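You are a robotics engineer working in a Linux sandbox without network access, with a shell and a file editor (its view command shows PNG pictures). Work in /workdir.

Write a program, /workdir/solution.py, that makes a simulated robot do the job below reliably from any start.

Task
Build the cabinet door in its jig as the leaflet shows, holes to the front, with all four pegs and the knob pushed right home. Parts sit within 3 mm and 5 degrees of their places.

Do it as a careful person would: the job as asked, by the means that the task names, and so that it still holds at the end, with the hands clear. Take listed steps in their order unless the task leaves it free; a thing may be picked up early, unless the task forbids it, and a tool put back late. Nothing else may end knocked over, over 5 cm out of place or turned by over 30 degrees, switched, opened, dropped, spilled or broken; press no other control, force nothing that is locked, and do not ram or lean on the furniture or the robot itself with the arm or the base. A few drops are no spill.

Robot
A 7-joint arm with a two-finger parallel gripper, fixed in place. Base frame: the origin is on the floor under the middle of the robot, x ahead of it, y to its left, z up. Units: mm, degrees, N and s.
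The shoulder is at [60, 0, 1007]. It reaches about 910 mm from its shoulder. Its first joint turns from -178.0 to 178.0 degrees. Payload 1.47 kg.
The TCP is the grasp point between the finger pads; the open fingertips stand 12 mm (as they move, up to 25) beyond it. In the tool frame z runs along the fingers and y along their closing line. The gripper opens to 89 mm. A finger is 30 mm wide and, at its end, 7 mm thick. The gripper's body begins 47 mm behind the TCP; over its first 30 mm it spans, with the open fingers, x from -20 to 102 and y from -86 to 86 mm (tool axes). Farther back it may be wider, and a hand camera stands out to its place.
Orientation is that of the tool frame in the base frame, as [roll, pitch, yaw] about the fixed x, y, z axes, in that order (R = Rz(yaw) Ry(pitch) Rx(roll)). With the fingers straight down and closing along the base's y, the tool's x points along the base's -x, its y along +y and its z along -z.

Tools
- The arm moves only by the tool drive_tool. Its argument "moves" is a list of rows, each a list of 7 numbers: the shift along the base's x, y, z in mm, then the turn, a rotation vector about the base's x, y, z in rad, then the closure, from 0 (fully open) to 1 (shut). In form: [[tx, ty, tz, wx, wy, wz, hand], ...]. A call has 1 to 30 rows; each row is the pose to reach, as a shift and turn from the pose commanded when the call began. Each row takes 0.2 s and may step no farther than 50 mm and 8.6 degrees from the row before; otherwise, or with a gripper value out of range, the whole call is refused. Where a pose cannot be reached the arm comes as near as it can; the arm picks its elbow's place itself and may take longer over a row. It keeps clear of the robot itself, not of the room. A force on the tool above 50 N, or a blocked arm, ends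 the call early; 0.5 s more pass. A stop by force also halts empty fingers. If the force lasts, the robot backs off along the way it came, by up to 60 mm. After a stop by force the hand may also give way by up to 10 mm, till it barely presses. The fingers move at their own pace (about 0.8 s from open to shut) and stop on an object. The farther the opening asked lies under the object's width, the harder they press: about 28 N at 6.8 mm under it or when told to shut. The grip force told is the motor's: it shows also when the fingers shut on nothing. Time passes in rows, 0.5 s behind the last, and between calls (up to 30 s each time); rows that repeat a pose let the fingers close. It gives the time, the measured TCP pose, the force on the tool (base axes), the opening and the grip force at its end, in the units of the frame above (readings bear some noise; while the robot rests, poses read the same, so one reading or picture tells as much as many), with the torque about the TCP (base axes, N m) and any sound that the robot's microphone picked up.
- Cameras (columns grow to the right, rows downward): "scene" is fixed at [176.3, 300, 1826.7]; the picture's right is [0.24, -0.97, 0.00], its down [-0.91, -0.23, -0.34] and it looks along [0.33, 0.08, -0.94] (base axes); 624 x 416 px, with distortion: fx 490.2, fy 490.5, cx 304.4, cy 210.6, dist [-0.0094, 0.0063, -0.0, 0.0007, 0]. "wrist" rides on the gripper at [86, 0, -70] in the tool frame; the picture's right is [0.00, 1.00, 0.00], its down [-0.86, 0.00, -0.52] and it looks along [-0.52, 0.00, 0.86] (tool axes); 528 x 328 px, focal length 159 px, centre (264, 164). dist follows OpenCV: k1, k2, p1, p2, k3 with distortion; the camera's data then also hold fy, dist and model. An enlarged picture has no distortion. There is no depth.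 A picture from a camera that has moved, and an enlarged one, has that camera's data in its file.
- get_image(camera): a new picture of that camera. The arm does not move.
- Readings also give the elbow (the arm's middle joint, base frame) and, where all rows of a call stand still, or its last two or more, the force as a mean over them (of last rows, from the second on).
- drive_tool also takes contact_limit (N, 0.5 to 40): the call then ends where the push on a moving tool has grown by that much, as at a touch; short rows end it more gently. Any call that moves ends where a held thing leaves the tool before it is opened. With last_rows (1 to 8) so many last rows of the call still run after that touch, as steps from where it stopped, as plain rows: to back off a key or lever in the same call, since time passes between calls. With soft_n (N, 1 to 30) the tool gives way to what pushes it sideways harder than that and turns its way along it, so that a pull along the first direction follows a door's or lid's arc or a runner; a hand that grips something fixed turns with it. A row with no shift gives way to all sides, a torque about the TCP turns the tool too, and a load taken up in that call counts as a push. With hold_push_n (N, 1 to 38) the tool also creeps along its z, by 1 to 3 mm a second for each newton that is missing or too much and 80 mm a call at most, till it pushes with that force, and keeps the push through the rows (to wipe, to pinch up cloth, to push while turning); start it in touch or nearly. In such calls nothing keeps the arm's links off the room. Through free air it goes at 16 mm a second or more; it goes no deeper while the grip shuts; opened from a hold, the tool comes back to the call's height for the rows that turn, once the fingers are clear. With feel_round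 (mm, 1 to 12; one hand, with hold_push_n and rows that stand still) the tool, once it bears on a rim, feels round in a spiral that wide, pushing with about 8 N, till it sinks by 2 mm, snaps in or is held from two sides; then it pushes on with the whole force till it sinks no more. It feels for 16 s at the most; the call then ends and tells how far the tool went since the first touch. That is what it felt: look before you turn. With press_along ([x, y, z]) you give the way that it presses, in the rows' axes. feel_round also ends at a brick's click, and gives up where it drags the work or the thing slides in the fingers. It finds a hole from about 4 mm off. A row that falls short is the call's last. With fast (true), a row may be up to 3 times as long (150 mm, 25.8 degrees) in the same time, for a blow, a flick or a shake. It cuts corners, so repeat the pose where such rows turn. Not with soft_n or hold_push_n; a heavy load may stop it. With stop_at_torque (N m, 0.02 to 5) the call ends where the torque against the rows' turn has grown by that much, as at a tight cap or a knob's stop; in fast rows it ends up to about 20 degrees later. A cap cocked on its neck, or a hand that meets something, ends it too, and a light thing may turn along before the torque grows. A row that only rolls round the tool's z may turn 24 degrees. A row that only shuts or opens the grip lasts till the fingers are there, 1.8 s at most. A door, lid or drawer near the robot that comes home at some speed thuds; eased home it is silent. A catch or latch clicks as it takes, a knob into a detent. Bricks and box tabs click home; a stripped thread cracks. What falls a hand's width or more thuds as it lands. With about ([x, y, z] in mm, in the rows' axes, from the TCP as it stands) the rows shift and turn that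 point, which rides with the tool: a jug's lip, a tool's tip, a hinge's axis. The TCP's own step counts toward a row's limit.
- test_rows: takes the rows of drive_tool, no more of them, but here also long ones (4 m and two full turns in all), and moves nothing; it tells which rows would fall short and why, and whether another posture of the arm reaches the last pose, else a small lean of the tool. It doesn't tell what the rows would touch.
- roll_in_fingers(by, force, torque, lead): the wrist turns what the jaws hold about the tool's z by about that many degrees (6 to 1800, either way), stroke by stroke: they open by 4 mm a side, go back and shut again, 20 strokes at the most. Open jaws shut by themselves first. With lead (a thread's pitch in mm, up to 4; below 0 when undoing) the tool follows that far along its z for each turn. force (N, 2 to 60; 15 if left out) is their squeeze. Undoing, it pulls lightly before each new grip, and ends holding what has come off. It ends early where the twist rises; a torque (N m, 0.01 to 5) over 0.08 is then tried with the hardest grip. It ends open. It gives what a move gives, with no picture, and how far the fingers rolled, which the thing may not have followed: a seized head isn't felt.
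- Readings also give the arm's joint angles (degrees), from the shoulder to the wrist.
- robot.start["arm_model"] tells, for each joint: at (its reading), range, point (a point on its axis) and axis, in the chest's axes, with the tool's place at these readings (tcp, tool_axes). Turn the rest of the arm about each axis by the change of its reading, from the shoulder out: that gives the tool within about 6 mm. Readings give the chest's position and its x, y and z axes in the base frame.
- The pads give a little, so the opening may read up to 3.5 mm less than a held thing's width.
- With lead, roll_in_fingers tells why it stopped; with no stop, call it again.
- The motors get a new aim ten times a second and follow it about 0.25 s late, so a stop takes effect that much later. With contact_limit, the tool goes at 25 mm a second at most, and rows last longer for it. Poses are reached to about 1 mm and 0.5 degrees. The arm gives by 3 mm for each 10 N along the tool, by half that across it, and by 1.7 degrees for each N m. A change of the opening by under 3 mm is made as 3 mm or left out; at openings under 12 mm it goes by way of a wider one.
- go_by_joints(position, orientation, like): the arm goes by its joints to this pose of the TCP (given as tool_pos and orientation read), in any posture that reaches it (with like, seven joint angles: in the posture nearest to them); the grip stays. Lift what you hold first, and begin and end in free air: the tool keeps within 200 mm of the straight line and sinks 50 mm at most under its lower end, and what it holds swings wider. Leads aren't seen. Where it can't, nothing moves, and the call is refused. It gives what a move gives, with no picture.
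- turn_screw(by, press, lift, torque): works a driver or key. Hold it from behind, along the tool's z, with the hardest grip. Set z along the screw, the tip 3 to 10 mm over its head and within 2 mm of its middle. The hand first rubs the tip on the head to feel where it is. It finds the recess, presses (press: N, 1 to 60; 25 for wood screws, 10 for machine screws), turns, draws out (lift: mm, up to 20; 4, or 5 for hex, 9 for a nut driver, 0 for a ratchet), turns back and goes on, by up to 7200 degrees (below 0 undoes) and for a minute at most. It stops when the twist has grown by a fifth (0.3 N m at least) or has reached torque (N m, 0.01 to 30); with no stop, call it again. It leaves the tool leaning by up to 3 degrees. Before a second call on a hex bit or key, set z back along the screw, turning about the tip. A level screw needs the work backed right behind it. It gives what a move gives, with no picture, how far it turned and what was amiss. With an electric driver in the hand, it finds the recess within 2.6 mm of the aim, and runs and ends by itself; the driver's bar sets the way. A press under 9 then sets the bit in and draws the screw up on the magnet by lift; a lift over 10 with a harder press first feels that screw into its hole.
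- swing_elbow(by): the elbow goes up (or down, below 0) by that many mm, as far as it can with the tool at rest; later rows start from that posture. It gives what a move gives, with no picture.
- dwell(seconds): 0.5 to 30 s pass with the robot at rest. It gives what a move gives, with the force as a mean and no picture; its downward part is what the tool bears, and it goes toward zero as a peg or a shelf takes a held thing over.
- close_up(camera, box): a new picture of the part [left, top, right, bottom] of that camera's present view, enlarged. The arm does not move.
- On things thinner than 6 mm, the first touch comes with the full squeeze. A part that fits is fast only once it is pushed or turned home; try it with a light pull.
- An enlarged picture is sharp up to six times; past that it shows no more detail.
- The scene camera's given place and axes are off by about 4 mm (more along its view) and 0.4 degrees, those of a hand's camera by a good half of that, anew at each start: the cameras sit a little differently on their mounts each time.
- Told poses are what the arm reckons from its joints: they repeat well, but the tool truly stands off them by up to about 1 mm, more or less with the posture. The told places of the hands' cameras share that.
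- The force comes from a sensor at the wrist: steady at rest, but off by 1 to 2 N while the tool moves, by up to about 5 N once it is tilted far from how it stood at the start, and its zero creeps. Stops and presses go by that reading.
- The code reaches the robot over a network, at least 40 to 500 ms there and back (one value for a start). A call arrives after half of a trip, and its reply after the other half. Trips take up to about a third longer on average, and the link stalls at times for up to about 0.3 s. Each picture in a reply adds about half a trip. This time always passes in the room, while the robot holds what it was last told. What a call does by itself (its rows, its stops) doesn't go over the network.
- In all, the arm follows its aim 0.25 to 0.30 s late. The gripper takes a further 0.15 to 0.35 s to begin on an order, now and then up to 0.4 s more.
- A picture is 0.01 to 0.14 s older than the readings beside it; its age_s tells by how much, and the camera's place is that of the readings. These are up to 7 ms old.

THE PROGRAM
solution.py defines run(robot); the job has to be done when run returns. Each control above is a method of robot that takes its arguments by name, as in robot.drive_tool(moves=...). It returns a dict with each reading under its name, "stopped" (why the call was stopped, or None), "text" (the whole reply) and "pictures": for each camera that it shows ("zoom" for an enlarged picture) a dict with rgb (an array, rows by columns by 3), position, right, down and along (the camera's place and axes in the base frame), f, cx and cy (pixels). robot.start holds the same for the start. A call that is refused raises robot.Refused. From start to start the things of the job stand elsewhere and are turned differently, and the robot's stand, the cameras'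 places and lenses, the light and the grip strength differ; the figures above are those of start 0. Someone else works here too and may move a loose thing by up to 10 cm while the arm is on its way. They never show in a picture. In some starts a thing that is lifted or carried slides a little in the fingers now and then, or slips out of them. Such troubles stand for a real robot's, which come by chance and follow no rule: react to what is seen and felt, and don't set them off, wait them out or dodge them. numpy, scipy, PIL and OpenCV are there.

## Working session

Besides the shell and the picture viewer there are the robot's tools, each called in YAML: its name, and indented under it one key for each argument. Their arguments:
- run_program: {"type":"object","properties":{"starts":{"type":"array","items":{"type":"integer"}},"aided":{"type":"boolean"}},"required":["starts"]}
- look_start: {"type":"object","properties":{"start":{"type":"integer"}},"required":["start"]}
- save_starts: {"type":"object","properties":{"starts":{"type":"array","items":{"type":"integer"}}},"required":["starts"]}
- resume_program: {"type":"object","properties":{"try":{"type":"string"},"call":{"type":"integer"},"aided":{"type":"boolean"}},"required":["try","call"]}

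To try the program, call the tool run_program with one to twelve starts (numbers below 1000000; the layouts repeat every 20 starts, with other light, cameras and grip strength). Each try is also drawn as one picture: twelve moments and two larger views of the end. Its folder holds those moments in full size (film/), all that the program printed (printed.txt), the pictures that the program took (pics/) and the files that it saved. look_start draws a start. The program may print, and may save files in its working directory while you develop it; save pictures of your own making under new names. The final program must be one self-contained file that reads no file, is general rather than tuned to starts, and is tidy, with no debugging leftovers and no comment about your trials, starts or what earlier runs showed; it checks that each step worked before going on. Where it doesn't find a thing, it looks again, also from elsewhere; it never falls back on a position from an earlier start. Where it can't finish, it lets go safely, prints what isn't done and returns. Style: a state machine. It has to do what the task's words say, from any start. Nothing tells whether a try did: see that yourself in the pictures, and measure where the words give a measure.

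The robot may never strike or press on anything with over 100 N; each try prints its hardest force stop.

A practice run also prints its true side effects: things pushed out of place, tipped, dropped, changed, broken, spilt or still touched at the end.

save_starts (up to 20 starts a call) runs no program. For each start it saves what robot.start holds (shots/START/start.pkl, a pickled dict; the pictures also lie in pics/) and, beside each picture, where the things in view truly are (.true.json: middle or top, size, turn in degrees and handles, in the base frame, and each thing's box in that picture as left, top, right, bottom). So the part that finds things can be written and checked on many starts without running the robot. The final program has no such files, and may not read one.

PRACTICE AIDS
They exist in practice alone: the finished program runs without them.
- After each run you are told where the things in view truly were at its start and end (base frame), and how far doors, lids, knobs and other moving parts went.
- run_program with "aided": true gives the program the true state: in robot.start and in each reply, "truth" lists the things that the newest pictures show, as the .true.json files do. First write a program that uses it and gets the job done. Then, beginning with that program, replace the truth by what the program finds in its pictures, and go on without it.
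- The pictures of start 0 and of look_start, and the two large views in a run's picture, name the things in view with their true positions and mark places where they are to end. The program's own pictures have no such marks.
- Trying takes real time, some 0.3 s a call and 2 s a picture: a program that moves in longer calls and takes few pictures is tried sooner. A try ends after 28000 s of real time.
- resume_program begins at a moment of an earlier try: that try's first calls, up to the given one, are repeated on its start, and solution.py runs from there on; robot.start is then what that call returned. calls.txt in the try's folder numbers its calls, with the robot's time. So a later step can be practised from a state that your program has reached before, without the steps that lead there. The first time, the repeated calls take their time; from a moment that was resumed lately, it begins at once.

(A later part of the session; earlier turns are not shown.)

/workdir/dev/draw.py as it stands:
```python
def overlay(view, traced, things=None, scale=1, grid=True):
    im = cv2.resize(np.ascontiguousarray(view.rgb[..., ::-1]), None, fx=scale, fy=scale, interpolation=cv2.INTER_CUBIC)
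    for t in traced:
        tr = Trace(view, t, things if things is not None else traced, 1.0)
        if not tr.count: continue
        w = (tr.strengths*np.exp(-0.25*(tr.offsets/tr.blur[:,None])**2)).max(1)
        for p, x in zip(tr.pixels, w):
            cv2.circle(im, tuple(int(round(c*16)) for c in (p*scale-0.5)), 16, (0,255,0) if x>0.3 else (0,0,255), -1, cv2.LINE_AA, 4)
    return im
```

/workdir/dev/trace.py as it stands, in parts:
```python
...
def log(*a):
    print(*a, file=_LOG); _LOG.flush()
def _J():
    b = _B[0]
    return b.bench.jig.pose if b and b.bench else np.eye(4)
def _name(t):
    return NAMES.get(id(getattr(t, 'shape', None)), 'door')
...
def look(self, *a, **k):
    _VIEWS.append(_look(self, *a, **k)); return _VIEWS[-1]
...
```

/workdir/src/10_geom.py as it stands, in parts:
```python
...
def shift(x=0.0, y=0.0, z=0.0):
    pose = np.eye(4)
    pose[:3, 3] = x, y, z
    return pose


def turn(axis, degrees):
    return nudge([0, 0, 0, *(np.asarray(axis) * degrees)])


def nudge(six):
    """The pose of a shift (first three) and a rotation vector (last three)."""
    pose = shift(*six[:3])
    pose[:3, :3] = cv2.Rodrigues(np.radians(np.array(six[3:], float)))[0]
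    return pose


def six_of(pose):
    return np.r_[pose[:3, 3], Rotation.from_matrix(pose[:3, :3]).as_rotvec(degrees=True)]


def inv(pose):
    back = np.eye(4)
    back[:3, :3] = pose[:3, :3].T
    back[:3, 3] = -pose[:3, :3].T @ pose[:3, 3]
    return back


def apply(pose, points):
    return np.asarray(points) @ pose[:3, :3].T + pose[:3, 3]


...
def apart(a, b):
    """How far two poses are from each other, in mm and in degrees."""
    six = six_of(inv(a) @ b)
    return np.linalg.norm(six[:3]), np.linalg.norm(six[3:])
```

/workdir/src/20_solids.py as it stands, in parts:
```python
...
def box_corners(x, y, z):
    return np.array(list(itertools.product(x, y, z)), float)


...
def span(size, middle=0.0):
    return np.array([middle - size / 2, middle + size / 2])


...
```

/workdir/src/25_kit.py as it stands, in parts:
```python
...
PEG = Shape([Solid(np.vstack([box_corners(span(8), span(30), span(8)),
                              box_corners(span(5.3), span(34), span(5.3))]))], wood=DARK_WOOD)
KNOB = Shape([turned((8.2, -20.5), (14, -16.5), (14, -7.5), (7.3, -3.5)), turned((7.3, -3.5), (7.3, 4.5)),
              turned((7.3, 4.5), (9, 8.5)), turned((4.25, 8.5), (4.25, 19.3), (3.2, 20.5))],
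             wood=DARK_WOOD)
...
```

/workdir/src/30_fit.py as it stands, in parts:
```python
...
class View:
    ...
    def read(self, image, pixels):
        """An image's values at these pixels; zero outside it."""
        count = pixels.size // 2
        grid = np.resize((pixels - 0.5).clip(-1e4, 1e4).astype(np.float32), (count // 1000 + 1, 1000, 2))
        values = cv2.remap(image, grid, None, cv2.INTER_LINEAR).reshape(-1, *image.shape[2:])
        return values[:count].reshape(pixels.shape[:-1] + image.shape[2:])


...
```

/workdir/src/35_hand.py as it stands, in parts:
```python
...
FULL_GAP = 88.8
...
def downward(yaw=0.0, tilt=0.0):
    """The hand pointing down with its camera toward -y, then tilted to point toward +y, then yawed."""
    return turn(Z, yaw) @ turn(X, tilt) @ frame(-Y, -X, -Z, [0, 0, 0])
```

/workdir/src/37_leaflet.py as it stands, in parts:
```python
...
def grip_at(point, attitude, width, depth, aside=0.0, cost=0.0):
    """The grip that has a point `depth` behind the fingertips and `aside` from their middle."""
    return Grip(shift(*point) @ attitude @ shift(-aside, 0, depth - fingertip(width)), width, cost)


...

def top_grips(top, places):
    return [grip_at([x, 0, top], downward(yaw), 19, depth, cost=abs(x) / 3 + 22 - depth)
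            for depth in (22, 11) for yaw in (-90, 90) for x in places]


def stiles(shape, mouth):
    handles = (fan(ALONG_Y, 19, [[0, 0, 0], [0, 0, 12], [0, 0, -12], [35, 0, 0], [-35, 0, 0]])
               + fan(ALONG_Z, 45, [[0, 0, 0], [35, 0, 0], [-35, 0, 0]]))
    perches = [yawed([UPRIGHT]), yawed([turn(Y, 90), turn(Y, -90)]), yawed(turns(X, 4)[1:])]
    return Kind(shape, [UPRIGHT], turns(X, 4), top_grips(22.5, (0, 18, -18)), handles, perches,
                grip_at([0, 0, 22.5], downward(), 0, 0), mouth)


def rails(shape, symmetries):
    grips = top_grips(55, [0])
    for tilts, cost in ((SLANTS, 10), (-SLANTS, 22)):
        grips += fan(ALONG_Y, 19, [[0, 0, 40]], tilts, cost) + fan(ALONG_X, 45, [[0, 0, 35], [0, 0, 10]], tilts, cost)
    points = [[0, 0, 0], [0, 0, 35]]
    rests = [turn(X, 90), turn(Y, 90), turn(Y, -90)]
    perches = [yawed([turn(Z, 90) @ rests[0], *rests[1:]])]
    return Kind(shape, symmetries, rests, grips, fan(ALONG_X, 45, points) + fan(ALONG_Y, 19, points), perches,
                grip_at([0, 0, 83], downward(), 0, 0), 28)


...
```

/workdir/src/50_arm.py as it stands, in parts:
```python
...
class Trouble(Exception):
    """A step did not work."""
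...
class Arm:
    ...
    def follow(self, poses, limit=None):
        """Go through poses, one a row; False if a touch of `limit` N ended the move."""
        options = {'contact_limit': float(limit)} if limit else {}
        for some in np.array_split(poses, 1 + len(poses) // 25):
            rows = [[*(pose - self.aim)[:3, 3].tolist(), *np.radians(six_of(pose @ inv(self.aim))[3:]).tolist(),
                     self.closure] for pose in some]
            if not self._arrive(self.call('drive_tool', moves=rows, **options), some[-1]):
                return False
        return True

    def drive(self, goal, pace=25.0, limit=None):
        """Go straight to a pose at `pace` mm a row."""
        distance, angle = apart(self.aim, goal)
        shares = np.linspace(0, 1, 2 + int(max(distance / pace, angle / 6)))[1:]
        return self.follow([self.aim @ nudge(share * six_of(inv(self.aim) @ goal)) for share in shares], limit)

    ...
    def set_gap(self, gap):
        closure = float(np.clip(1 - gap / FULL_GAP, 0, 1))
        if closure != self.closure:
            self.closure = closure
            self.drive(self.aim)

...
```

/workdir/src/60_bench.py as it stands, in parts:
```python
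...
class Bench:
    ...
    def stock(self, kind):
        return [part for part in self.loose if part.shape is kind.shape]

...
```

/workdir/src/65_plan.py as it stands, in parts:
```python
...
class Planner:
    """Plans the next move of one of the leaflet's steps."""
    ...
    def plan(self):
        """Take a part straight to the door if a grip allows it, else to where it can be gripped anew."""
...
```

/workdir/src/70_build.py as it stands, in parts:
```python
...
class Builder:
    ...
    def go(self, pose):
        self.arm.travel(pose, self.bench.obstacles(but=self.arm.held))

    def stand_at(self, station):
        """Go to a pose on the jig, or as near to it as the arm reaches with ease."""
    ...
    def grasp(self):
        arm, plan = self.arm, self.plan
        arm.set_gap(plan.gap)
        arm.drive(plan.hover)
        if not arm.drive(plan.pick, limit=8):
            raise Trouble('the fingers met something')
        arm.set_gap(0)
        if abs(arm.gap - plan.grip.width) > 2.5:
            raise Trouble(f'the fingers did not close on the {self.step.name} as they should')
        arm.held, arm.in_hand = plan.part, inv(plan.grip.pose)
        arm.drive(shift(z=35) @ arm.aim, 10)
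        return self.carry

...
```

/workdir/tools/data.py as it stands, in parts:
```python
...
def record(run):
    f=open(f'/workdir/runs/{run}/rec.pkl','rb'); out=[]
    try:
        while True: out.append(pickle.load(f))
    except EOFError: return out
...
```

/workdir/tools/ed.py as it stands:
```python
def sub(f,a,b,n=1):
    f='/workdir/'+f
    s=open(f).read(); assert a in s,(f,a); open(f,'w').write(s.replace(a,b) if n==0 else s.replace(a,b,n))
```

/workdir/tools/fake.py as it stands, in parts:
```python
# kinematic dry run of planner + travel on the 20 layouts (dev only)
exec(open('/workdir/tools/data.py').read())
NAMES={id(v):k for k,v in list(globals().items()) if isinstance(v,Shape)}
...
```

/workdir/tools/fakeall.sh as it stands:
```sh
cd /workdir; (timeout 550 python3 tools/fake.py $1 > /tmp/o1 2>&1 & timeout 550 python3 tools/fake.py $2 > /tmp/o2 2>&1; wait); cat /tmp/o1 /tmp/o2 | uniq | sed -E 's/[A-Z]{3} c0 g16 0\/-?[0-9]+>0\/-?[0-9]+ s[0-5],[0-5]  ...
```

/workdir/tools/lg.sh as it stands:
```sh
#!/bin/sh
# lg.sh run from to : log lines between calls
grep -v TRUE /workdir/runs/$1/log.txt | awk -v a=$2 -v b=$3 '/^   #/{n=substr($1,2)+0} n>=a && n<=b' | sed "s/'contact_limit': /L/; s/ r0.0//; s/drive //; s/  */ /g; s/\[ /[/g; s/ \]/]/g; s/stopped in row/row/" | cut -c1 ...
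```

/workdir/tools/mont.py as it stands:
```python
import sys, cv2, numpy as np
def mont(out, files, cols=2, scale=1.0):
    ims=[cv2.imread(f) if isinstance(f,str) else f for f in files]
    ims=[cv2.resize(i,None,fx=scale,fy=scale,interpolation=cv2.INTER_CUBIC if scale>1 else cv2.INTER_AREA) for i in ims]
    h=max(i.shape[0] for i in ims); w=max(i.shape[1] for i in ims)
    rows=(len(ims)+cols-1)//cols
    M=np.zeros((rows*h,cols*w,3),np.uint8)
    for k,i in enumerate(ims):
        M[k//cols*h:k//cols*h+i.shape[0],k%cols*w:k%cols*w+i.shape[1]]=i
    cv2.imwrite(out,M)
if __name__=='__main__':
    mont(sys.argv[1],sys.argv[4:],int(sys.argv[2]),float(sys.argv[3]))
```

```bash
cd /workdir && for r in runs/01[1-7]*; do grep -v TRUE $r/log.txt 2>/dev/null | grep -B3 "left the tool" | grep -v TROUBLE | sed "s/'contact_limit': /L/; s/ r0 //; s/drive //; s/  */ /g; s/\[ /[/g; s/ \]/]/g; s/stopped in row/row/" | cut -c1-170 | sed "s|^|$(basename $r) |"; done
```

```text
011_start0  #24 t53 n1 [0. 0. 0.] r0.0 -> [-8.7 -104.1 48.6] F [-0.1 -0.5 0.5] gap 18.7 
011_start0  #25 t54 n4 [0. 0. 35.] r0.0 -> [-8.1 -105.4 83.3] F [-0.4 -0.1 -1.6] gap 18.7 
011_start0 == fit hinge stile cpu 17
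011_start0  #26 t56 go_by -> [0.8 -49.9 135.7] F [-0.2 -0.2 -0.6] gap 0.0 stopped: the held thing left the tool; the commanded pose is now the measured one
014_start6  #22 t48 n1 [0.58 -0.31 0.42] r0.1 -> [4.6 -75.8 108.] F [0.2 0.1 -0.2] gap 35.1 
014_start6  #23 t52 n3 [0.04 0.02 -60.] r0.0 {L8.0} -> [5.1 -75.9 48.1] F [0.1 0. -0.1] gap 35.1 
014_start6  #24 t53 n1 [0. 0. 0.] r0.0 -> [5. -75.7 48.5] F [-0.1 -0.5 0.5] gap 18.7 
014_start6  #25 t55 n4 [0. 0. 35.] r0.0 -> [4.8 -75.8 84.] F [-0.1 -0. -0.6] gap 0.0 row 4: the held thing left the tool; the commanded pose is now the measured one
016_start6  #206 t333 n4 [0. 0. 85.] r0.0 -> [247.4 -165.9 161.7] F [-0.1 -0.1 -0.4] gap 8.2 
016_start6  #207 t338 n18 [-119.48 56.53 12.12] r124.3 -> [128.3 -108.5 173.8] F [0. -0.3 -0.5] gap 8.2 [24 -22 7 154 19 31 25]
016_start6  #208 t342 n17 [-124.79 18.55 15.73] r117.4 -> [3.9 -90.3 189.] F [0.1 -0.1 -0.5] gap 8.2 [47 -22 4 152 -1 31 -55]
016_start6  #209 t345 n17 [-130.9 -18.26 20.94] r117.4 -> [-84.2 -97.8 203.7] F [0.1 0. -0.2] gap 0.0 heard: thud / row 12: the held thing left the tool; the commanded pose is now t
016_start6 --
016_start6  #331 t567 n1 [0. 0. 0.] r0.0 -> [-51.3 -116.7 27.] F [-0. 0.1 -0.4] gap 8.2 
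016_start6  #332 t569 n4 [0. 0. 35.] r0.0 -> [-51. -117. 61.8] F [0. 0. -0.4] gap 8.2 
016_start6 == carry upper right peg cpu 42
016_start6  #333 t572 n7 [0. 0. 170.] r0.0 -> [-51.3 -116.9 204.8] F [0.1 0.1 -0.6] gap 0.0 heard: thud / row 6: the held thing left the tool; the commanded pose is now the measured
017_start14  #22 t47 n1 [-0.1 0. 0.4] -> [-16.1 -81.2 108.7] F [0 0 0] gap 35.1 
017_start14  #23 t50 n3 [-0. -0. -60.]{L8.0} -> [-16.6 -81.3 48.5] F [0 -1 0] gap 35.1 
017_start14  #24 t51 n1 [0. 0. 0.] -> [-16.6 -81.4 48.5] F [0 -1 0] gap 18.7 
017_start14  #25 t53 n4 [-0. -0. 35.] -> [-17.3 -80.9 83.8] F [0 0 0] gap 0.0 row 4: the held thing left the tool; the commanded pose is now the measured one 
017_start3  #25 t53 n4 [0. -0. 35.] -> [7.3 -80.2 84.3] F [0 0 -2] gap 18.9 
017_start3 == carry hinge stile cpu 20 
017_start3  #26 t54 n2 [0. 0. 25.] -> [7.2 -80.8 108.7] F [0 0 -2] gap 18.9 
017_start3  #27 t56 n2 [-7.3 30.7 25.9] r3 -> [0. -49.4 135.7] F [0 0 0] gap 0.0 row 2: the held thing left the tool; the commanded pose is now the measured one 
017_start4  #28 t62 n1 [0. 0. 0.] -> [12.5 -84. 49.5] F [0 0 0] gap 18.9 
017_start4  #29 t64 n4 [0. -0. 35.] -> [12.9 -83.7 84.2] F [0 0 -2] gap 18.9 
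017_start4 == carry hinge stile cpu 21 
017_start4  #30 t65 n2 [0. 0. 25.] -> [13.1 -84.1 109.5] F [0 0 0] gap 0.0 row 2: the held thing left the tool; the commanded pose is now the measured one 
```

```bash
cd /workdir && cp -r src /tmp/src_017 && cat > dev/fault.py <<'EOF'
# ======================= dev: own releases on the way, to test the recovery =======================
_F = {'rng': None, 'rows': None, 'todo': None}
def _frng(arm):
    if _F['rng'] is None:
        _F['rng'] = np.random.default_rng(int(np.asarray(arm.robot.start['pictures']['scene']['rgb']).sum()) % 100000 + FAULT_SEED)
    return _F['rng']
FAULT_SEED = 0
def FAULT_STEPS(rng):
    return {int(rng.choice([0, 6])), int(rng.choice([1, 2, 3])), int(rng.choice([4, 5])), int(rng.choice([7, 8, 9, 10, 11, 11]))}
_carry = Builder.carry
@functools.wraps(_carry)
def carry(self):
    arm = self.arm; rng = _frng(arm)
    if _F['todo'] is None: _F['todo'] = FAULT_STEPS(rng)
    k = self.steps.index(self.step)
    if k in _F['todo']:
        _F['todo'].remove(k)
        rows = []
        real = (arm.aim, arm.joints, arm.pose)
        def follow(poses, limit=None):
            rows.extend(poses); arm.aim = poses[-1]; return True
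        def nocall(*a, **k): raise StopIteration
        arm.follow, arm.call = follow, nocall
        try: self.go(self.plan.berth.porch @ inv(arm.in_hand))
        except StopIteration: pass
        finally: del arm.follow, arm.call
        arm.aim = real[0]
        n = int(rng.integers(1, len(rows) + 1))
        arm.follow(rows[:n])
        log('** own release of', self.step.name, 'at', apply(inv(_J()), arm.held.place).round(), n, len(rows))
        part, arm.held = arm.held, None
        arm.set_gap(arm.gap + 8); arm.set_gap(0); arm.held = part
        raise Trouble('the held thing left the tool')
    return _carry(self)
Builder.carry = carry
EOF
cat > dev/e6.py <<'EOF'
# data collection: fallen parts seen from the look-around stations
_E = {'n': 0}
def FAULT_STEPS(rng):
    return set(_E['drop'])
def choose(self):
    if 'drop' not in _E:
        rng = _frng(self.arm)
        k = int(rng.choice([0, 0, 1, 2, 3, 4, 5, 6, 6]))
        more = [int(rng.choice([j for j in range(1, 7) if j > k]))] if k < 6 else []
        _E['order'] = list(range(k)) + [7, 11, 9, k] + more
        _E['drop'] = [7, 11, 9, k] + more
        _E['last'] = None; _E['tries'] = 0
    while _E['order'] and (self.steps[_E['order'][0]].part or (_F['todo'] is not None and _E['order'][0] in _E['drop'] and _E['order'][0] not in _F['todo']) or _E['tries'] > 2):
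        _E['order'].pop(0); _E['tries'] = 0
    if not _E['order']: return None
    _E['tries'] += 1; self.rounds = 0
    self.step = self.steps[_E['order'][0]]
    self.planner = Planner(self.arm, self.bench, self.step)
    return self.approach if self.bench.stock(self.step.kind) else self.choose
Builder.choose = choose
def look_around(self):
    bench = self.bench; out = []; truth = {}
    log('== look_around')
    self.arm.set_gap(FULL_GAP)
    def shot(cam, x, w):
        v = self.eyes.look(cam, apply(bench.jig.pose, box_corners(span(w, x), [-215, 100], [0])))
        out.append(dict(cam=cam, rgb=v.rgb, told=v.told, focal=v.focal, centre=v.centre, mount=v.mount.pose, grey=v.mount.grey, tool=self.arm.pose, gap=self.arm.gap, joints=self.arm.joints))
        for t in _NOW: truth[(t['name'], tuple(t['centre']))] = t
    for station, xs in ((shift(-160, -190, 260) @ downward(-50), (-230, 60)), (shift(0, 20, 320) @ downward(180), (-150, 150)), (shift(40, -120, 310) @ downward(180, -25), (-230, 60, 350)), (shift(260, -190, 260) @ downward(50), (0, 320))):
        try: self.stand_at(station)
        except Trouble as t: log('!! station', t); continue
        for x in xs: shot('wrist', x, 360)
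    for x in (-170, 150): shot('scene', x, 360)
    _E['n'] += 1
    pickle.dump(dict(views=out, truth=list(truth.values()), jig=bench.jig.pose, fixtures=[(_name(t), t.pose) for t in bench.fixtures.values()], door=[(_name(t), t.pose) for t in bench.door], loose=[(_name(t), t.pose) for t in bench.loose], step=self.step.name), open('look%d.pkl' % _E['n'], 'wb'))
    return self.choose
_la = look_around
def look_around(self):
    if self.step.kind.shape is PEG and _F['todo'] and 11 in _F['todo'] or self.step.kind.shape is KNOB and _F['todo'] is not None and 11 not in _F['todo']: return self.choose
    return _la(self)
Builder.look_around = look_around
EOF
cat > /tmp/p.py <<'EOF'
import sys; sys.path.insert(0,'/workdir/tools')
from ed import sub
sub('src/37_leaflet.py','''def top_grips(top, places):
    return [grip_at([x, 0, top], downward(yaw), 19, depth, cost=abs(x) / 3 + 22 - depth)
            for depth in (22, 11) for yaw in (-90, 90) for x in places]''','''def top_grips(top, places, depths):
    return [grip_at([x, 0, top], downward(yaw), 19, depth, cost=abs(x) / 3 + 200 / depth - 200 / depths[0])
            for depth in depths for yaw in (-90, 90) for x in places]''')
sub('src/37_leaflet.py','top_grips(22.5, (0, 18, -18))','top_grips(22.5, (0, 18, -18), (38, 22, 11))')
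sub('src/37_leaflet.py','top_grips(55, [0])','top_grips(55, [0], (32, 22, 11))')
sub('src/70_build.py','''        if not arm.drive(plan.pick, limit=8):
            raise Trouble('the fingers met something')
        arm.set_gap(0)''','''        if not arm.drive(plan.pick, limit=8):
            if apart(arm.aim, plan.pick)[0] > 4:
                raise Trouble('the fingers met something')
            arm.drive(shift(z=0.5) @ arm.aim)
        arm.set_gap(0)''')
sub('src/70_build.py','arm.held, arm.in_hand = plan.part, inv(plan.grip.pose)','arm.held, arm.in_hand = plan.part, inv(arm.aim) @ plan.start')
EOF
python3 /tmp/p.py; grep -B8 "fingers met" runs/017_start*/log.txt | grep -v TRUE | cut -c1-220 | head -40; sh tools/fakeall.sh "0" "1" | cut -c1-900
```

```text
runs/017_start0/log.txt-   #229 t433 drive n17 [110.  -71.2 -21.6] r117  -> [ 318.8 -194.2  113.6] F [0 1 0] gap 23.9  
runs/017_start0/log.txt-   #230 t435 swing  -> [ 318.6 -194.   114.1] F [0 0 0] gap 23.9  [ 53  15 -42 129  52  29 102]
runs/017_start0/log.txt-   #231 t436 drive n2 [  0.  -0. -25.] r0  -> [ 319.2 -193.9   88.6] F [0 0 0] gap 23.9  
runs/017_start0/log.txt-  M036 confirm True PEG at [ 317.3 -144.3   26.7] d [-0.6 -1.1  0.4] [0.  0.4 0.3] err [ 0.7 -1.1  0.9]
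runs/017_start0/log.txt-== grasp lower right peg cpu 39 grip w8 c3 gap 24 [-0.02  0.42 -0.91] HOME
runs/017_start0/log.txt-   #233 t438 drive n1 [0. 0. 0.] r0  -> [ 318.8 -193.9   88.5] F [0 0 0] gap 23.9  
runs/017_start0/log.txt-   #234 t439 drive n1 [ 0.1 -1.1 -0.1] r0  -> [ 318.5 -195.4   88.9] F [0 0 0] gap 23.9  
runs/017_start0/log.txt-   #235 t443 drive n3 [ -1.1  25.3 -54.4] r0 {'contact_limit': 8.0} -> [ 318.6 -172.2   38.4] F [-1 -2  2] gap 23.9 stopped in row 3: touch  
runs/017_start0/log.txt:!! TROUBLE the fingers met something
--
runs/017_start12/log.txt-   #228 t376 drive n18 [147.5 -19.4  14.5] r124  -> [ 20.8 -78.4 180.9] F [1 0 0] gap 24.0  
runs/017_start12/log.txt-   #229 t380 drive n17 [119.5 -47.   18. ] r117  -> [ 139.6 -125.4  197.9] F [1 0 0] gap 24.0  
runs/017_start12/log.txt-   #230 t384 drive n17 [ 99.2 -64.2  24.7] r117  -> [ 239.3 -189.4  222.5] F [0 0 0] gap 24.0  
runs/017_start12/log.txt-   #231 t387 drive n9 [  -0.    0. -125.] r0  -> [ 239.6 -189.4   97.7] F [1 0 0] gap 24.0  
runs/017_start12/log.txt-  M036 confirm True PEG at [ 238.4 -142.5   25.9] d [-2.2 -2.5  0.3] [ 0.   0.8 -0.1] err [ 0.  -0.  -0.9]
runs/017_start12/log.txt-== grasp lower right peg cpu 52 grip w8 c4 gap 24 [ 0.    0.42 -0.91] HOME
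runs/017_start12/log.txt-   #233 t388 drive n1 [-1.3 -2.5 -1.7] r1  -> [ 238.3 -192.6   96.2] F [0 0 0] gap 24.0  
runs/017_start12/log.txt-   #234 t392 drive n3 [  0.3  25.3 -54.4] r0 {'contact_limit': 8.0} -> [ 238.6 -167.7   42.6] F [ 1 -1  0] gap 24.0 stopped in row 3: touch  
runs/017_start12/log.txt:!! TROUBLE the fingers met something
0 19s swings 1053 END c15 g16 18/89v>18/89v s0,0 | PAN c5 g16 15/-180^>15/-180^ s0,0 | PAN c5 g16 15/0^>15/0^ s0,0 | KNO c19 g16 45/59^>45/90v s0,1
1 32s swings 1013 KNO c40 g16 18/123v>63/0^ PERCH s0,8 | KNO c10 g16 0/0>18/90v s0,0
```

```bash
cd /workdir && grep -A28 "#235 t443" runs/017_start0/log.txt | cut -c1-200; grep -A14 "#234 t392" runs/017_start12/log.txt | cut -c1-200; grep "TRUE square" runs/017_start0/log.txt | head -5; python3 tools/mont.py /tmp/a.png 2 1 runs/017_start0/m036.jpg runs/017_start12/m036.jpg
```

```text
   #235 t443 drive n3 [ -1.1  25.3 -54.4] r0 {'contact_limit': 8.0} -> [ 318.6 -172.2   38.4] F [-1 -2  2] gap 23.9 stopped in row 3: touch  
!! TROUBLE the fingers met something
== recover lower right peg cpu 39 
   #236 t446 drive n3 [  0.9 -21.1  45.3] r0 {'contact_limit': 25.0} -> [ 318.7 -192.8   83.2] F [0 0 0] gap 23.9  
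== approach lower right peg cpu 39 
   #237 t448 drive n1 [ 0.  0. 25.] r0  -> [ 318.3 -192.6  108.4] F [0 0 0] gap 23.9  
   #238 t449 drive n2 [ 0.2 -5.  11.3] r0  -> [ 318.5 -197.7  119.2] F [0 0 0] gap 23.9  
   #239 t450 swing  -> [ 318.5 -197.5  119.1] F [0 0 0] gap 23.9  [ 52  13 -41 129  49  29 104]
   #240 t452 drive n2 [  0.  -0. -25.] r0  -> [ 318.4 -197.5   94.7] F [0 0 0] gap 23.9  
  M037 confirm True PEG at [ 317.4 -143.5   27.1] d [0.1 0.8 0.5] [2.  0.1 0. ] err [ 0.8 -0.3  1.4]
== grasp lower right peg cpu 40 grip w8 c4 gap 24 [-0.02  0.45 -0.89] HOME
   #242 t454 drive n1 [ 0.2 -1.6 -1.3] r2  -> [ 319.1 -198.7   93.6] F [0 0 0] gap 23.9  
   #243 t457 drive n3 [ -1.2  27.2 -53.5] r0 {'contact_limit': 8.0} -> [ 318.3 -172.4   39.6] F [0 0 0] gap 23.9  
   #244 t459 drive n1 [0. 0. 0.] r0  -> [ 317.8 -172.5   39.5] F [0 0 0] gap 7.9  
   #245 t461 drive n4 [-0.  0. 35.] r0  -> [ 317.8 -171.8   74.7] F [0 0 0] gap 7.9  
      TRUE square peg [ 315.9 -142.5   60.8] y3 t90
== carry lower right peg cpu 40 
   #246 t462 drive n2 [ 0. -0. 25.] r0  -> [ 317.6 -171.8   99.8] F [0 0 0] gap 7.9  
      TRUE square peg [ 315.9 -142.5   85.8] y3 t90
   #247 t465 drive n6 [-191.    60.5   33.8] r3  -> [ 126.9 -112.1  133.7] F [0 0 0] gap 7.9  
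      TRUE square peg [126.3 -83.4 118.8] y0 t88
   #248 t466 swing  -> [ 126.6 -112.   133.4] F [0 0 0] gap 7.9  [ 79  12 -42 131  34  19 144]
   #249 t468 drive n4 [  0.   0. -50.] r0  -> [ 127.1 -111.2   83.6] F [0 0 0] gap 7.9  
      TRUE square peg [127.  -82.7  68.8] y0 t88
  M038 sight 0.68 PEG at [126.8 -82.   69.8] d [-0.4  4.5  2.3] [-0.4 -0.1  0.1] err [-0.2  0.7  1. ] host [-0.3 -0.1  0.4  0.1 -0.  -0. ] proud 70.2
== fit lower right peg cpu 40 
   #252 t472 drive n2 [-0.  45.2 -2.2] r0 {'contact_limit': 6.0} -> [126.9 -66.4  81.2] F [0 0 0] gap 7.9  
      TRUE square peg [126.9 -37.4  66.8] y0 t89
  M039 sight 0.74 PEG at [126.8 -37.   67.6] d [ 0.2  0.1 -0.1] [ 0.9 -0.  -0.2] err [-0.1  0.4  0.8] host [-0.7 -0.6  0.4 -0.2 -0.  -0.1] proud 24.9
   #234 t392 drive n3 [  0.3  25.3 -54.4] r0 {'contact_limit': 8.0} -> [ 238.6 -167.7   42.6] F [ 1 -1  0] gap 24.0 stopped in row 3: touch  
!! TROUBLE the fingers met something
== recover lower right peg cpu 52 
   #235 t395 drive n2 [ -0.2 -21.1  45.3] r0 {'contact_limit': 25.0} -> [ 237.8 -188.6   87.6] F [1 0 0] gap 24.0  
== approach lower right peg cpu 52 
   #236 t396 drive n2 [ 0. -0. 25.] r0  -> [ 237.9 -189.2  112.6] F [ 0 -1  0] gap 24.0  
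   #237 t397 drive n1 [ -0.   -3.8 -16.3] r0  -> [ 238.3 -192.5   96.2] F [1 0 0] gap 24.0  
  M037 confirm True PEG at [ 238.5 -143.    26.1] d [ 0.1 -0.5  0.2] [0.4 0.1 0.1] err [ 0.1 -0.5 -0.8]
== grasp lower right peg cpu 52 grip w8 c3 gap 24 [ 0.    0.43 -0.9 ] HOME
   #239 t399 drive n1 [ 0.3 -0.9 -1.2] r0  -> [ 238.5 -193.4   95.4] F [0 0 0] gap 24.0  
   #240 t402 drive n3 [  0.1  25.6 -54.3] r0 {'contact_limit': 8.0} -> [ 239.2 -168.9   42.1] F [ 0 -2  3] gap 24.0  
   #241 t404 drive n1 [0. 0. 0.] r0  -> [ 239.1 -168.2   42.2] F [ 2 -2  3] gap 8.0  
      TRUE square peg [ 239.1 -141.8   26.9] y-1 t90
   #242 t405 drive n4 [-0.  0. 35.] r0  -> [ 238.  -168.2   76. ] F [0 0 0] gap 8.0  
      TRUE square peg [ 238.4 -142.5   60.9] y-1 t90
      TRUE square peg [527. 244. 766.] y-45 t90
      TRUE square peg [550. 215. 766.] y-43 t90
      TRUE square peg [583. 187. 766.] y-45 t90
      TRUE square peg [607. 159. 766.] y-42 t90
      TRUE square peg [ 204.2 -141.5   26. ] y0 t90
```

View /tmp/a.png

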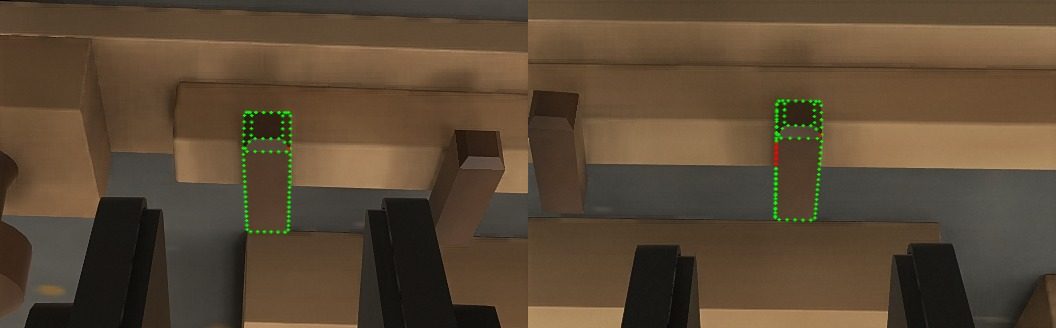

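```bash
cd /workdir && cat > /tmp/t.py <<'EOF'
exec(open('/workdir/tools/data.py').read())
def P(r):
    p=shift(*r['tool_pos']); p[:3,:3]=Rotation.from_euler('xyz',r['orientation'],degrees=True).as_matrix(); return p
for run in ['017_start0','017_start12','016_start1','016_start6','016_start0','016_start12']:
    R=record(run); aim=P(R[0]); last=np.zeros(6); ev=[]; J=turn(Z,-45)[:3,:3]; allm=[]
    print(run)
    for k,(c,a,r) in enumerate(R[1:],1):
        if c not in('drive_tool','swing_elbow'): continue
        pose=P(r); goal=aim.copy()
        if c=='drive_tool':
            m=np.array(a['moves'][-1]); goal[:3,3]+=m[:3]; goal[:3,:3]=Rotation.from_rotvec(m[3:6]).as_matrix()@aim[:3,:3]
        else: ev.append('%d swing'%k)
        if 'as much' in (r['stopped'] or ''):
            way=six_of(inv(aim)@goal); share=six_of(inv(aim)@pose)[:3]@way[:3]/max(way[:3]@way[:3],1); aim=aim@nudge(share*way); ev.append('%d touch L%.0f F%s side %s'%(k,a['contact_limit'],(np.array(r['ft_force'])@J).round(),((pose-aim)[:3,3]@J).round(1))); txt=r['stopped']; continue
        elif r['stopped'] or 'out of reach' in r['text']: aim=pose; ev.append('%d stop'%k); continue
        else: aim=goal
        if np.linalg.norm(r['ft_force'])<2.5:
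            d=np.r_[(pose-aim)[:3,3]@J,six_of(pose@inv(aim))[3:]@J]; allm.append(d)
            if np.linalg.norm((d-last)[:3])>1.8 or np.linalg.norm((d-last)[3:])>0.7: print('  ',k,d.round(1),ev[-3:]); last=d; ev=[]
    allm=np.array(allm); print('   median',np.median(np.linalg.norm(allm[:,:3],axis=1)),np.median(np.linalg.norm(allm[:,3:],axis=1)), 'first 12', np.linalg.norm(allm[:12,:3],axis=1).max(), np.linalg.norm(allm[:12,3:],axis=1).max())
print(txt)
EOF
python3 /tmp/t.py
```

```text
017_start0
   62 [ 0.2  0.2  4.   0.2 -0.2 -0. ] ['34 touch L6 F[-0. -0.  0.] side [-0.4  0.   0. ]']
   63 [-0.2 -0.1 -0.6  0.1 -0.2 -0. ] []
   86 [-0.2 -0.1  3.9  0.  -0.1  0.1] []
   87 [ 0.1  0.1 -0.5  0.  -0.1  0.1] []
   115 [-0.3  1.3  9.9  0.5 -0.  -0. ] ['113 touch L6 F[ 0.  0. -0.] side [ 0.3  0.5 -0. ]']
   116 [-0.3 -0.3  0.9  0.1  0.2  0.1] []
   173 [-0.5 -0.5 -1.2 -0.2  0.1 -0.1] ['166 touch L6 F[ 0. -0.  1.] side [-0.2  0.4 -0. ]', '167 touch L15 F[-0. -1.  1.] side [-0.4  0.7 -0. ]']
   189 [-1.   0.2  0.3 -0.2  0.1 -0. ] []
   191 [-0.7  0.   3.3  0.1  0.  -0. ] []
   192 [-0.9 -0.1 -0.7  0.1  0.  -0. ] []
   222 [ 0.1 -0.1 -7.4 -1.  -0.1  0. ] ['220 touch L6 F[-0.  0.  0.] side [-0.6 -0.  -0.9]', '221 touch L15 F[-0.  0. -0.] side [ 0.1 -0.1 -7.6]']
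   227 [-1.  -0.  -7.1  0.4  0.7  0.6] []
   228 [-1.4 -0.9 -6.9  0.4 -0.6 -0.3] []
   229 [-0.5 -0.6 -7.7 -1.  -0.2  0. ] []
   236 [-0.6 -3.1 -2.2 -1.1 -0.3 -0.2] ['230 swing', '235 touch L8 F[-1. -2.  2.] side [ 0.2 -3.6 -1.7]']
   258 [-1.1  0.4 -6.6 -2.1 -0.   0. ] ['248 swing', '256 touch L6 F[-0.  0. -0.] side [-0.8 -0.  -2.8]', '257 touch L15 F[-0. -0.  0.] side [-0.5 -0.  -6.4]']
   268 [  0.3   0.2 -10.1  -3.2   0.    0.1] ['266 touch L6 F[-0.  0.  0.] side [ 0.1 -0.  -6.5]', '267 touch L17 F[-0. -0. -0.] side [-0.3 -0.  -9.8]']
   279 [-2.1  0.   0.9 -0.8  0.   0.2] ['272 touch L6 F[-1. -7.  2.] side [-1.   3.5 -3. ]', '275 touch L6 F[-1. -6.  2.] side [-0.6  3.6 -2.5]', '278 stop']
   323 [-1.   1.2  1.   0.6 -0.6 -0.5] ['282 swing', '309 touch L6 F[ 0.  3. -1.] side [-0.6  0.   0.5]', '310 touch L15 F[ 0. -0. -1.] side [-0.5  0.  -0.2]']
   324 [-1.2  0.4  1.4  0.7  0.9  0.5] []
   325 [-1.1  0.6  1.4 -0.6  0.1 -0.1] []
   334 [-1.5 -1.7  0.8 -1.4 -0.2 -0.2] ['333 touch L15 F[ 1. -7.  1.] side [-1.5  0.   0.3]']
   335 [-0.9  1.9  0.9 -0.8 -0.  -0.2] []
   339 [-1.4  2.3  0.4  0.5  0.6  0.2] []
   340 [-1.2  2.7  0.4  0.4 -0.8 -0.6] []
   341 [-1.1  2.7  1.3 -0.9  0.1 -0.1] []
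   358 [-0.8 -2.9  1.4 -1.6 -0.2  0.2] ['356 touch L6 F[ 0.  0. -0.] side [-0.5  0.   0.9]', '357 touch L15 F[-0. -7.  2.] side [-0.6  0.   1.2]']
   359 [-1.2  1.3  0.8 -1.   0.   0.2] []
   366 [-1.9  2.8  1.6 -0.8  0.2  0.2] ['365 touch L22 F[-1. -9.  3.] side [-1.   0.   1.4]']
   371 [-1.1  2.9  0.7  1.  -0.6 -0.1] []
   379 [-1.2  2.4  2.  -0.9 -0.1 -0. ] []
   389 [-0.6 -0.4  1.5 -0.9 -0.2 -0.2] ['380 swing', '388 touch L15 F[ 0. -5.  2.] side [-0.5  0.   1.5]']
   390 [-1.2  1.4  0.9 -1.   0.   0. ] []
   394 [-1.2  2.1  1.3  0.5 -0.8 -0.6] []
   395 [-1.5  1.7  0.6  0.5  0.7  0.1] []
   397 [-0.6  0.1  0.1  0.1  0.1 -0.2] ['396 stop']
   median 1.1704381984374457 0.3268254490680259 first 12 1.5346659724237415 0.5103704498576738
017_start12
   143 [-0.6  0.1  3.8  0.2 -0.2  0.1] ['36 touch L6 F[ 0.  0. -1.] side [0.1 0.2 0. ]', '104 swing', '114 touch L6 F[1. 0. 0.] side [ 0.2 -0.4 -0. ]']
   144 [ 0.1 -0.8  0.1  0.2 -0.2  0.1] []
   175 [ 0.   0.1  3.  -0.  -0.1  0. ] []
   176 [-0.6 -0.2  0.4  0.1 -0.1  0.1] []
   198 [-0.1 -0.1  3.7  0.2  0.1 -0. ] []
   199 [ 0.1  0.  -0.4  0.2  0.1 -0. ] []
   275 [-0.1 -1.6  0.7 -0.5  0.2  0.1] ['253 touch L15 F[ 0. -1. -0.] side [ 0.9  0.  -0.7]', '259 swing', '274 touch L15 F[ 0. -6.  1.] side [-0.1 -0.   0.3]']
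   276 [ 0.3  2.  -0.5  0.1 -0.2 -0.1] []
   296 [ 1.  -1.   1.  -0.5  0.2  0.2] ['280 swing', '294 touch L6 F[ 1. -0.  1.] side [0.4 0.  0.5]', '295 touch L15 F[-0. -6.  3.] side [0.8 0.  1. ]']
   297 [-0.2  1.8 -0.2  0.1 -0.   0.2] []
   323 [-0.1  3.8  1.  -0.1 -0.2 -0.2] ['303 touch L22 F[-0. -9.  2.] side [1.6 0.  0.4]']
   326 [ 0.1 -0.4  1.4 -0.5 -0.1 -0.3] ['325 touch L15 F[ 1. -7.  2.] side [0.7 0.  1.4]']
   327 [ 0.2  2.3 -0.1 -0.   0.1  0.1] []
   median 0.7887434777759875 0.19904549696582136 first 12 1.191266641246204 0.26921996669964765
016_start1
   140 [ 0.4  0.1  3.1  0.2 -0.1  0.2] ['60 touch L6 F[ 0. -0.  0.] side [ 0.3 -0.2 -0. ]', '85 touch L6 F[-0. -0.  0.] side [0.3 0.1 0. ]', '111 touch L6 F[ 0. -0. -0.] side [0.6 0.3 0. ]']
   141 [ 0.2 -0.2 -0.2  0.2 -0.1  0.2] []
   187 [-0.1  1.5 11.7  0.2  0.1 -0.2] ['168 touch L6 F[-0.  0. -0.] side [ 0.9  0.2 -0. ]', '169 touch L15 F[ 0. -0. -0.] side [ 0.6  0.4 -0. ]', '183 touch L6 F[ 0.  0. -1.] side [ 0.3 -0.1 -0. ]']
   188 [-0.3 -0.2  0.2  0.2  0.1 -0.2] []
   209 [-0.5  0.1  3.5  0.   0.1  0.2] []
   210 [ 0.3 -0.6 -0.4  0.   0.1  0.2] []
   242 [ 0.3  0.9  1.3 -0.1 -0.1  0. ] ['233 touch L6 F[ 0. -0. -1.] side [ 0.4 -0.  -0.7]', '234 touch L15 F[ 1. -1. -1.] side [ 0.1 -0.  -0.3]']
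   284 [ 0.  -2.1  1.3 -0.8  0.1  0. ] ['259 touch L6 F[ 1.  3. -3.] side [ 0.  -0.  -0.8]', '260 touch L15 F[ 1.  1. -3.] side [ 0.3 -0.  -1. ]', '283 touch L15 F[ 0. -6.  1.] side [-0.3  0.   1.1]']
   285 [ 0.3  1.6  1.7 -0.   0.1  0. ] []
   309 [ 1.  -2.1  0.4 -1.   0.3  0.3] ['308 touch L15 F[ 0. -7. -1.] side [ 0.9 -0.  -0.1]']
   310 [ 0.9  2.1  1.4  0.1 -0.1 -0.1] []
   352 [ 1.4 -0.5  1.8 -0.4  0.2  0.1] ['351 touch L15 F[-0. -7.  1.] side [ 1.3 -0.   1.8]']
   353 [ 1.   1.2  1.  -0.1  0.  -0. ] []
   360 [ 0.4  3.2  1.1 -0.  -0.2 -0.1] ['359 touch L22 F[ -1. -10.   3.] side [ 0.9 -0.   2.4]']
   median 0.8708238888998528 0.21079156443558428 first 12 1.312208432625051 0.3439547658551715
016_start6
   88 [-0.5  0.4  3.7  0.1  0.1  0.1] ['34 touch L6 F[ 0. -1.  1.] side [0.2 0.2 0. ]', '57 touch L6 F[ 0. -0.  0.] side [-0.2  0.4  0. ]']
   89 [-0.3 -0.5  0.5  0.1  0.1  0.1] []
   171 [ 0.9 -0.5 -1.   0.1  0.1  0.1] ['139 touch L6 F[0. 0. 0.] side [ 0.1 -0.   0. ]', '164 touch L6 F[-0. -0. -0.] side [ 0.1  0.  -0. ]', '165 touch L15 F[ 0. -0. -0.] side [-0.   0.8 -0. ]']
   192 [ 0.1  0.3  2.6  0.1  0.1 -0.1] []
   193 [-0.1 -0.4 -0.4  0.1  0.1 -0.1] []
   281 [-0.7  1.4 -0.3  0.2  0.1  0.2] ['251 touch L15 F[-1. -2.  0.] side [-0.8  0.  -0.5]', '275 touch L6 F[ 0. -1.  0.] side [-0.3  0.  -0.5]', '276 touch L15 F[-0. -2.  1.] side [ 0.1 -0.  -0.4]']
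   298 [-0.3  0.7  1.7  0.  -0.1  0.2] []
   300 [ 0.3  0.5 -0.1  0.2  0.1 -0.1] []
   320 [-0.3 -1.8  1.  -0.5 -0.1 -0. ] ['319 touch L15 F[ 1. -7.  2.] side [-0.6  0.   0.8]']
   321 [-0.3  1.4  0.   0.1  0.   0. ] []
   352 [ 0.4 -0.5  0.1 -0.1  0.1 -0.3] ['333 stop', '336 swing']
   401 [-0.2  2.4  0.4 -0.1 -0.2  0.2] ['388 swing', '398 touch L6 F[-1. -1.  0.] side [ 0.1 -0.   0.5]', '399 touch L15 F[-1. -7.  3.] side [-0.1 -0.   0.6]']
   422 [-0.7 -2.   1.5 -0.7 -0.  -0.6] ['421 touch L15 F[-0. -8.  3.] side [-0.2  0.   1.4]']
   423 [-0.4  1.3  0.4  0.1 -0.  -0.1] []
   median 0.6475708413203562 0.22002135391857677 first 12 1.053261304731385 0.3787915121360706
016_start0
   35 [ 0.5  0.4  3.4  0.   0.2 -0. ] []
   36 [ 0.4 -0.1  0.6  0.1  0.2 -0. ] []
   58 [0.2 0.3 3.4 0.2 0.  0.2] []
   59 [-0.2  0.1 -0.9  0.2  0.   0.2] []
   64 [ 0.7  1.2  0.2  0.2 -0.  -0. ] []
   82 [-0.3  0.1  3.4  0.2 -0.   0. ] []
   83 [-0.2  0.   0.1  0.2 -0.   0. ] []
   126 [-1.4 -0.7  0.1  1.8  0.  -0.4] ['119 touch L6 F[0. 1. 0.] side [-1.  -1.2  0.5]']
   136 [-1.4  1.9 -0.6  3.   0.  -0.4] ['131 touch L6 F[0. 1. 1.] side [-1.2 -0.8  0. ]', '132 touch L15 F[-0.  0. -0.] side [-1.5  2.1  0. ]']
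   147 [-2.   5.4  0.1  4.4  0.3 -0.5] ['142 touch L6 F[0. 0. 0.] side [-1.7  2.3 -0. ]', '143 touch L17 F[0. 0. 1.] side [-1.9  5.2 -0. ]']
   158 [-2.   9.   0.8  5.9 -0.  -0.6] ['153 touch L6 F[0. 0. 1.] side [-1.6  5.7 -0. ]', '154 touch L19 F[-0.  0. -0.] side [-2.1  8.6 -0. ]']
   189 [-1.7  9.  -1.2  5.7 -0.1 -0.3] ['164 touch L6 F[-0.  0.  1.] side [-2.1  9.1 -0. ]', '182 touch L6 F[-0.  0.  0.] side [-2.5  9.7 -0. ]']
   median 0.8726402569718891 0.282123357917418 first 12 0.9214994308650704 0.3177066631276668
016_start12
   37 [-0.1  0.1  3.2  0.1 -0.  -0.1] ['8 swing']
   38 [-0.  -0.8  0.1  0.1 -0.  -0.1] []
   60 [ 0.5 -0.   3.  -0.1  0.1  0.2] []
   61 [ 0.4 -0.4 -0.5 -0.2  0.1  0.2] []
   86 [ 0.3  0.3  3.4 -0.1  0.2 -0.1] []
   87 [ 0.  -0.5 -0.7 -0.2  0.2 -0.2] []
   139 [ 0.2  0.3  4.6  0.  -0.2  0.2] ['104 swing']
   140 [-0.3 -0.1 -1.   0.  -0.2  0.2] []
   184 [-0.5 -0.5  2.1  0.2 -0.  -0.1] ['162 touch L6 F[-1. -0.  0.] side [-0.1 -0.3 -0. ]']
   186 [-0.  -0.2 -0.8  0.2 -0.  -0.1] []
   227 [ 1.1  1.7 -0.3 -0.1 -0.2 -0.3] ['209 touch L15 F[ 0. -1.  1.] side [-0.  -0.  -0.8]', '217 touch L22 F[ 1. -3.  1.] side [-0.2 -0.  -0.8]', '226 touch L32 F[ 1. -5.  2.] side [-0.1 -0.  -0.9]']
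   median 0.6724497975502821 0.23331789308700282 first 12 1.0743791954444764 0.442518341629861
stopped in row 13: the force on the tool changed by as much as was asked; the commanded pose now lies on the row's line, as far along as the tool got
```

```bash
cd /workdir && tools/lg.sh 017_start0 108 118 170; tools/lg.sh 017_start0 58 64 170;  tools/lg.sh 016_start1 178 189 170; tools/lg.sh 017_start12 269 277 170
```

```text
 #108 t200 n3 [0.7 50.8 1.7] r1 {L6.0} -> [127.5 -2.4 222.3] F [0 0 -1] gap 44.8 
 M016 sight 0.77 END_RAIL at [127.6 1.2 174.2] d [0.7 -0.3 -0.6] [0. 0. 0.] err [0.7 0.4 0.5] host [0. -0. -0.3 -0.3 0. -0.] proud 34.6
 #112 t203 n1 [-0.7 0.2 0.3] r0 -> [127. -1.9 222.7] F [0 0 -1] gap 44.8 
 #113 t205 n2 [-0. -0.2 -38.] r0 {L6.0} -> [127.8 -2. 214.8] F [0 0 0] gap 44.8 row 1: touch 
 #114 t210 n19 [-0. -0.2 -37.1] r0 {L15.0} -> [127. -1.4 187.5] F [-2 -2 11] gap 44.8 
== release right rail cpu 26 
 #115 t212 n1 [0. 0. 0.] r0 -> [127.1 -1.4 187.6] F [0 0 0] gap 61.2 
 #116 t214 n5 [0.1 -17.1 57.5] r0 -> [127.1 -20. 236.2] F [0 0 0] gap 61.2 
== check right rail cpu 26 
 M017 sight 0.80 END_RAIL at [127.1 1. 140.1] d [-0.5 0.4 0.5] [0.1 -0. 0.1] err [0.3 0.2 0.3] host [0. 0.5 -0.4 -0.2 0. 0.1] proud 0.5
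== approach left panel cpu 26 
 #60 t113 n1 [-0. 0.3 0.4] r0 -> [-127.4 0. 236.9] F [0 0 -1] gap 19.3 
 #61 t116 n2 [0. 0. -38.] r0 {L6.0} -> [-126.5 0.2 202.6] F [0 -1 4] gap 19.3 
== release left rail cpu 22 
 #62 t118 n1 [0. 0. 0.] r0 -> [-126.6 0.2 202.7] F [0 0 0] gap 35.3 
 #63 t120 n5 [0.7 -0.1 60.] r0 -> [-126.2 -0.2 258.1] F [0 0 0] gap 35.3 
== check left rail cpu 22 
 M009 sight 0.90 END_RAIL at [-127.4 0.3 140.6] d [0.1 -0.1 0.6] [-0.1 0.1 -0.1] err [0.3 -0. 0.8] host [0.1 0.2 0. 0.2 -0. -0.1] proud 0.5
== approach middle rail cpu 22 
 #178 t249 n1 [-2.5 -0.45 1.3] r0.2 {L6.0} -> [63.6 -1.1 342.8] F [0.1 -0.1 -0.9] gap 6.0 
 M030 sight_held sup 0.30 sh 0.51 n 502 PANEL at [64.3 -1.4 293.3] d [0.43 -0.12 -0.49] [-0.03 0.04 0.01] | door at [-0.1 -0.2 1.4] d [-0.08 -0.2 0.2] [0.01 -0. -0.04] | 
 #182 t251 n1 [-0.55 -1.69 0.69] r0.1 -> [63. -1.9 343.4] F [0.1 -0.1 -0.7] gap 6.0 
 #183 t253 n7 [-0.07 0.25 -156.] {L6.0} -> [63.1 -2.2 309.7] F [0.1 0.1 -0.7] gap 6.0 row 2: touch 
 #184 t259 n22 [-0.02 0.07 -43.78] {L17.0} -> [62.8 -2.3 266.2] F [0.1 0.1 -0.5] gap 6.0 
 #185 t264 n22 [-0.02 0.07 -43.78] {L17.0} -> [62.8 -1.9 222.1] F [0.2 0.1 -0.7] gap 6.0 
 #186 t269 n21 [-0.02 0.07 -41.79] {L17.0} -> [62.6 -0.4 192.1] F [-1.8 -2.7 15.2] gap 6.0 
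== release right panel cpu 27
 #187 t270 n1 [0. 0. 0.] -> [62.7 -0.4 192.] F [0.1 0.1 -0.2] gap 22.0 
 #188 t272 n5 [-1.08 -0.21 59.99] -> [61.4 -2.4 240.5] F [0.4 -0.1 -0.4] gap 22.0 
== check right panel cpu 27
 M031 check sup 0.31 sh 0.49 n 542 PANEL at [63.8 -0.3 141.6] d [0.08 0.2 0.72] [-0.09 -0. -0.18] | door at [0.5 -0.4 1.5] d [0.55 -0.22 0.17] [-0.1 0.02 -0.17] | cam [0.
== approach knob stile cpu 28
 #269 t444 n3 [0.8 50.7 0.3] r0 {L6.0} -> [-126.6 -57.4 226.7] F [1 0 0] gap 8.0 
 M043 sight 0.77 PEG at [-127.3 -33.2 210.2] d [-0.3 -0.3 -0.5] [0.1 -0.1 0.] err [-0.5 -0.4 -0.7] host [0.9 0.1 0.3 -0.1 -0. 0.1] proud 21.7
 #272 t446 n1 [0.9 0.2 0.4] r0 -> [-125.8 -57.4 226.8] F [1 0 0] gap 8.0 
 #273 t448 n2 [-0.1 25. -0.] r0 {L6.0} -> [-125.9 -32.8 226.5] F [0 -2 1] gap 8.0 
 #274 t451 n13 [-0.1 24.6 -0.] r0 {L15.0} -> [-126.1 -22.8 227.1] F [0 -6 1] gap 8.0 row 10: touch 
== release upper left peg cpu 54 
 #275 t453 n1 [0. 0. 0.] r0 -> [-126.1 -24.4 227.5] F [1 -1 0] gap 24.0 
 #276 t455 n5 [0.2 -25.4 54.4] r0 -> [-125.4 -46.2 280.7] F [1 0 0] gap 24.0 
== check upper left peg cpu 54 
 M044 sight 0.80 PEG at [-126.2 -11.4 210.2] d [0.4 0. -0.1] [0.1 -0. 0.1] err [-0.4 -2. -0.7] host [0.9 0.3 0.1 -0.1 -0. -0.] proud 0.6
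== approach upper right peg cpu 54 
```

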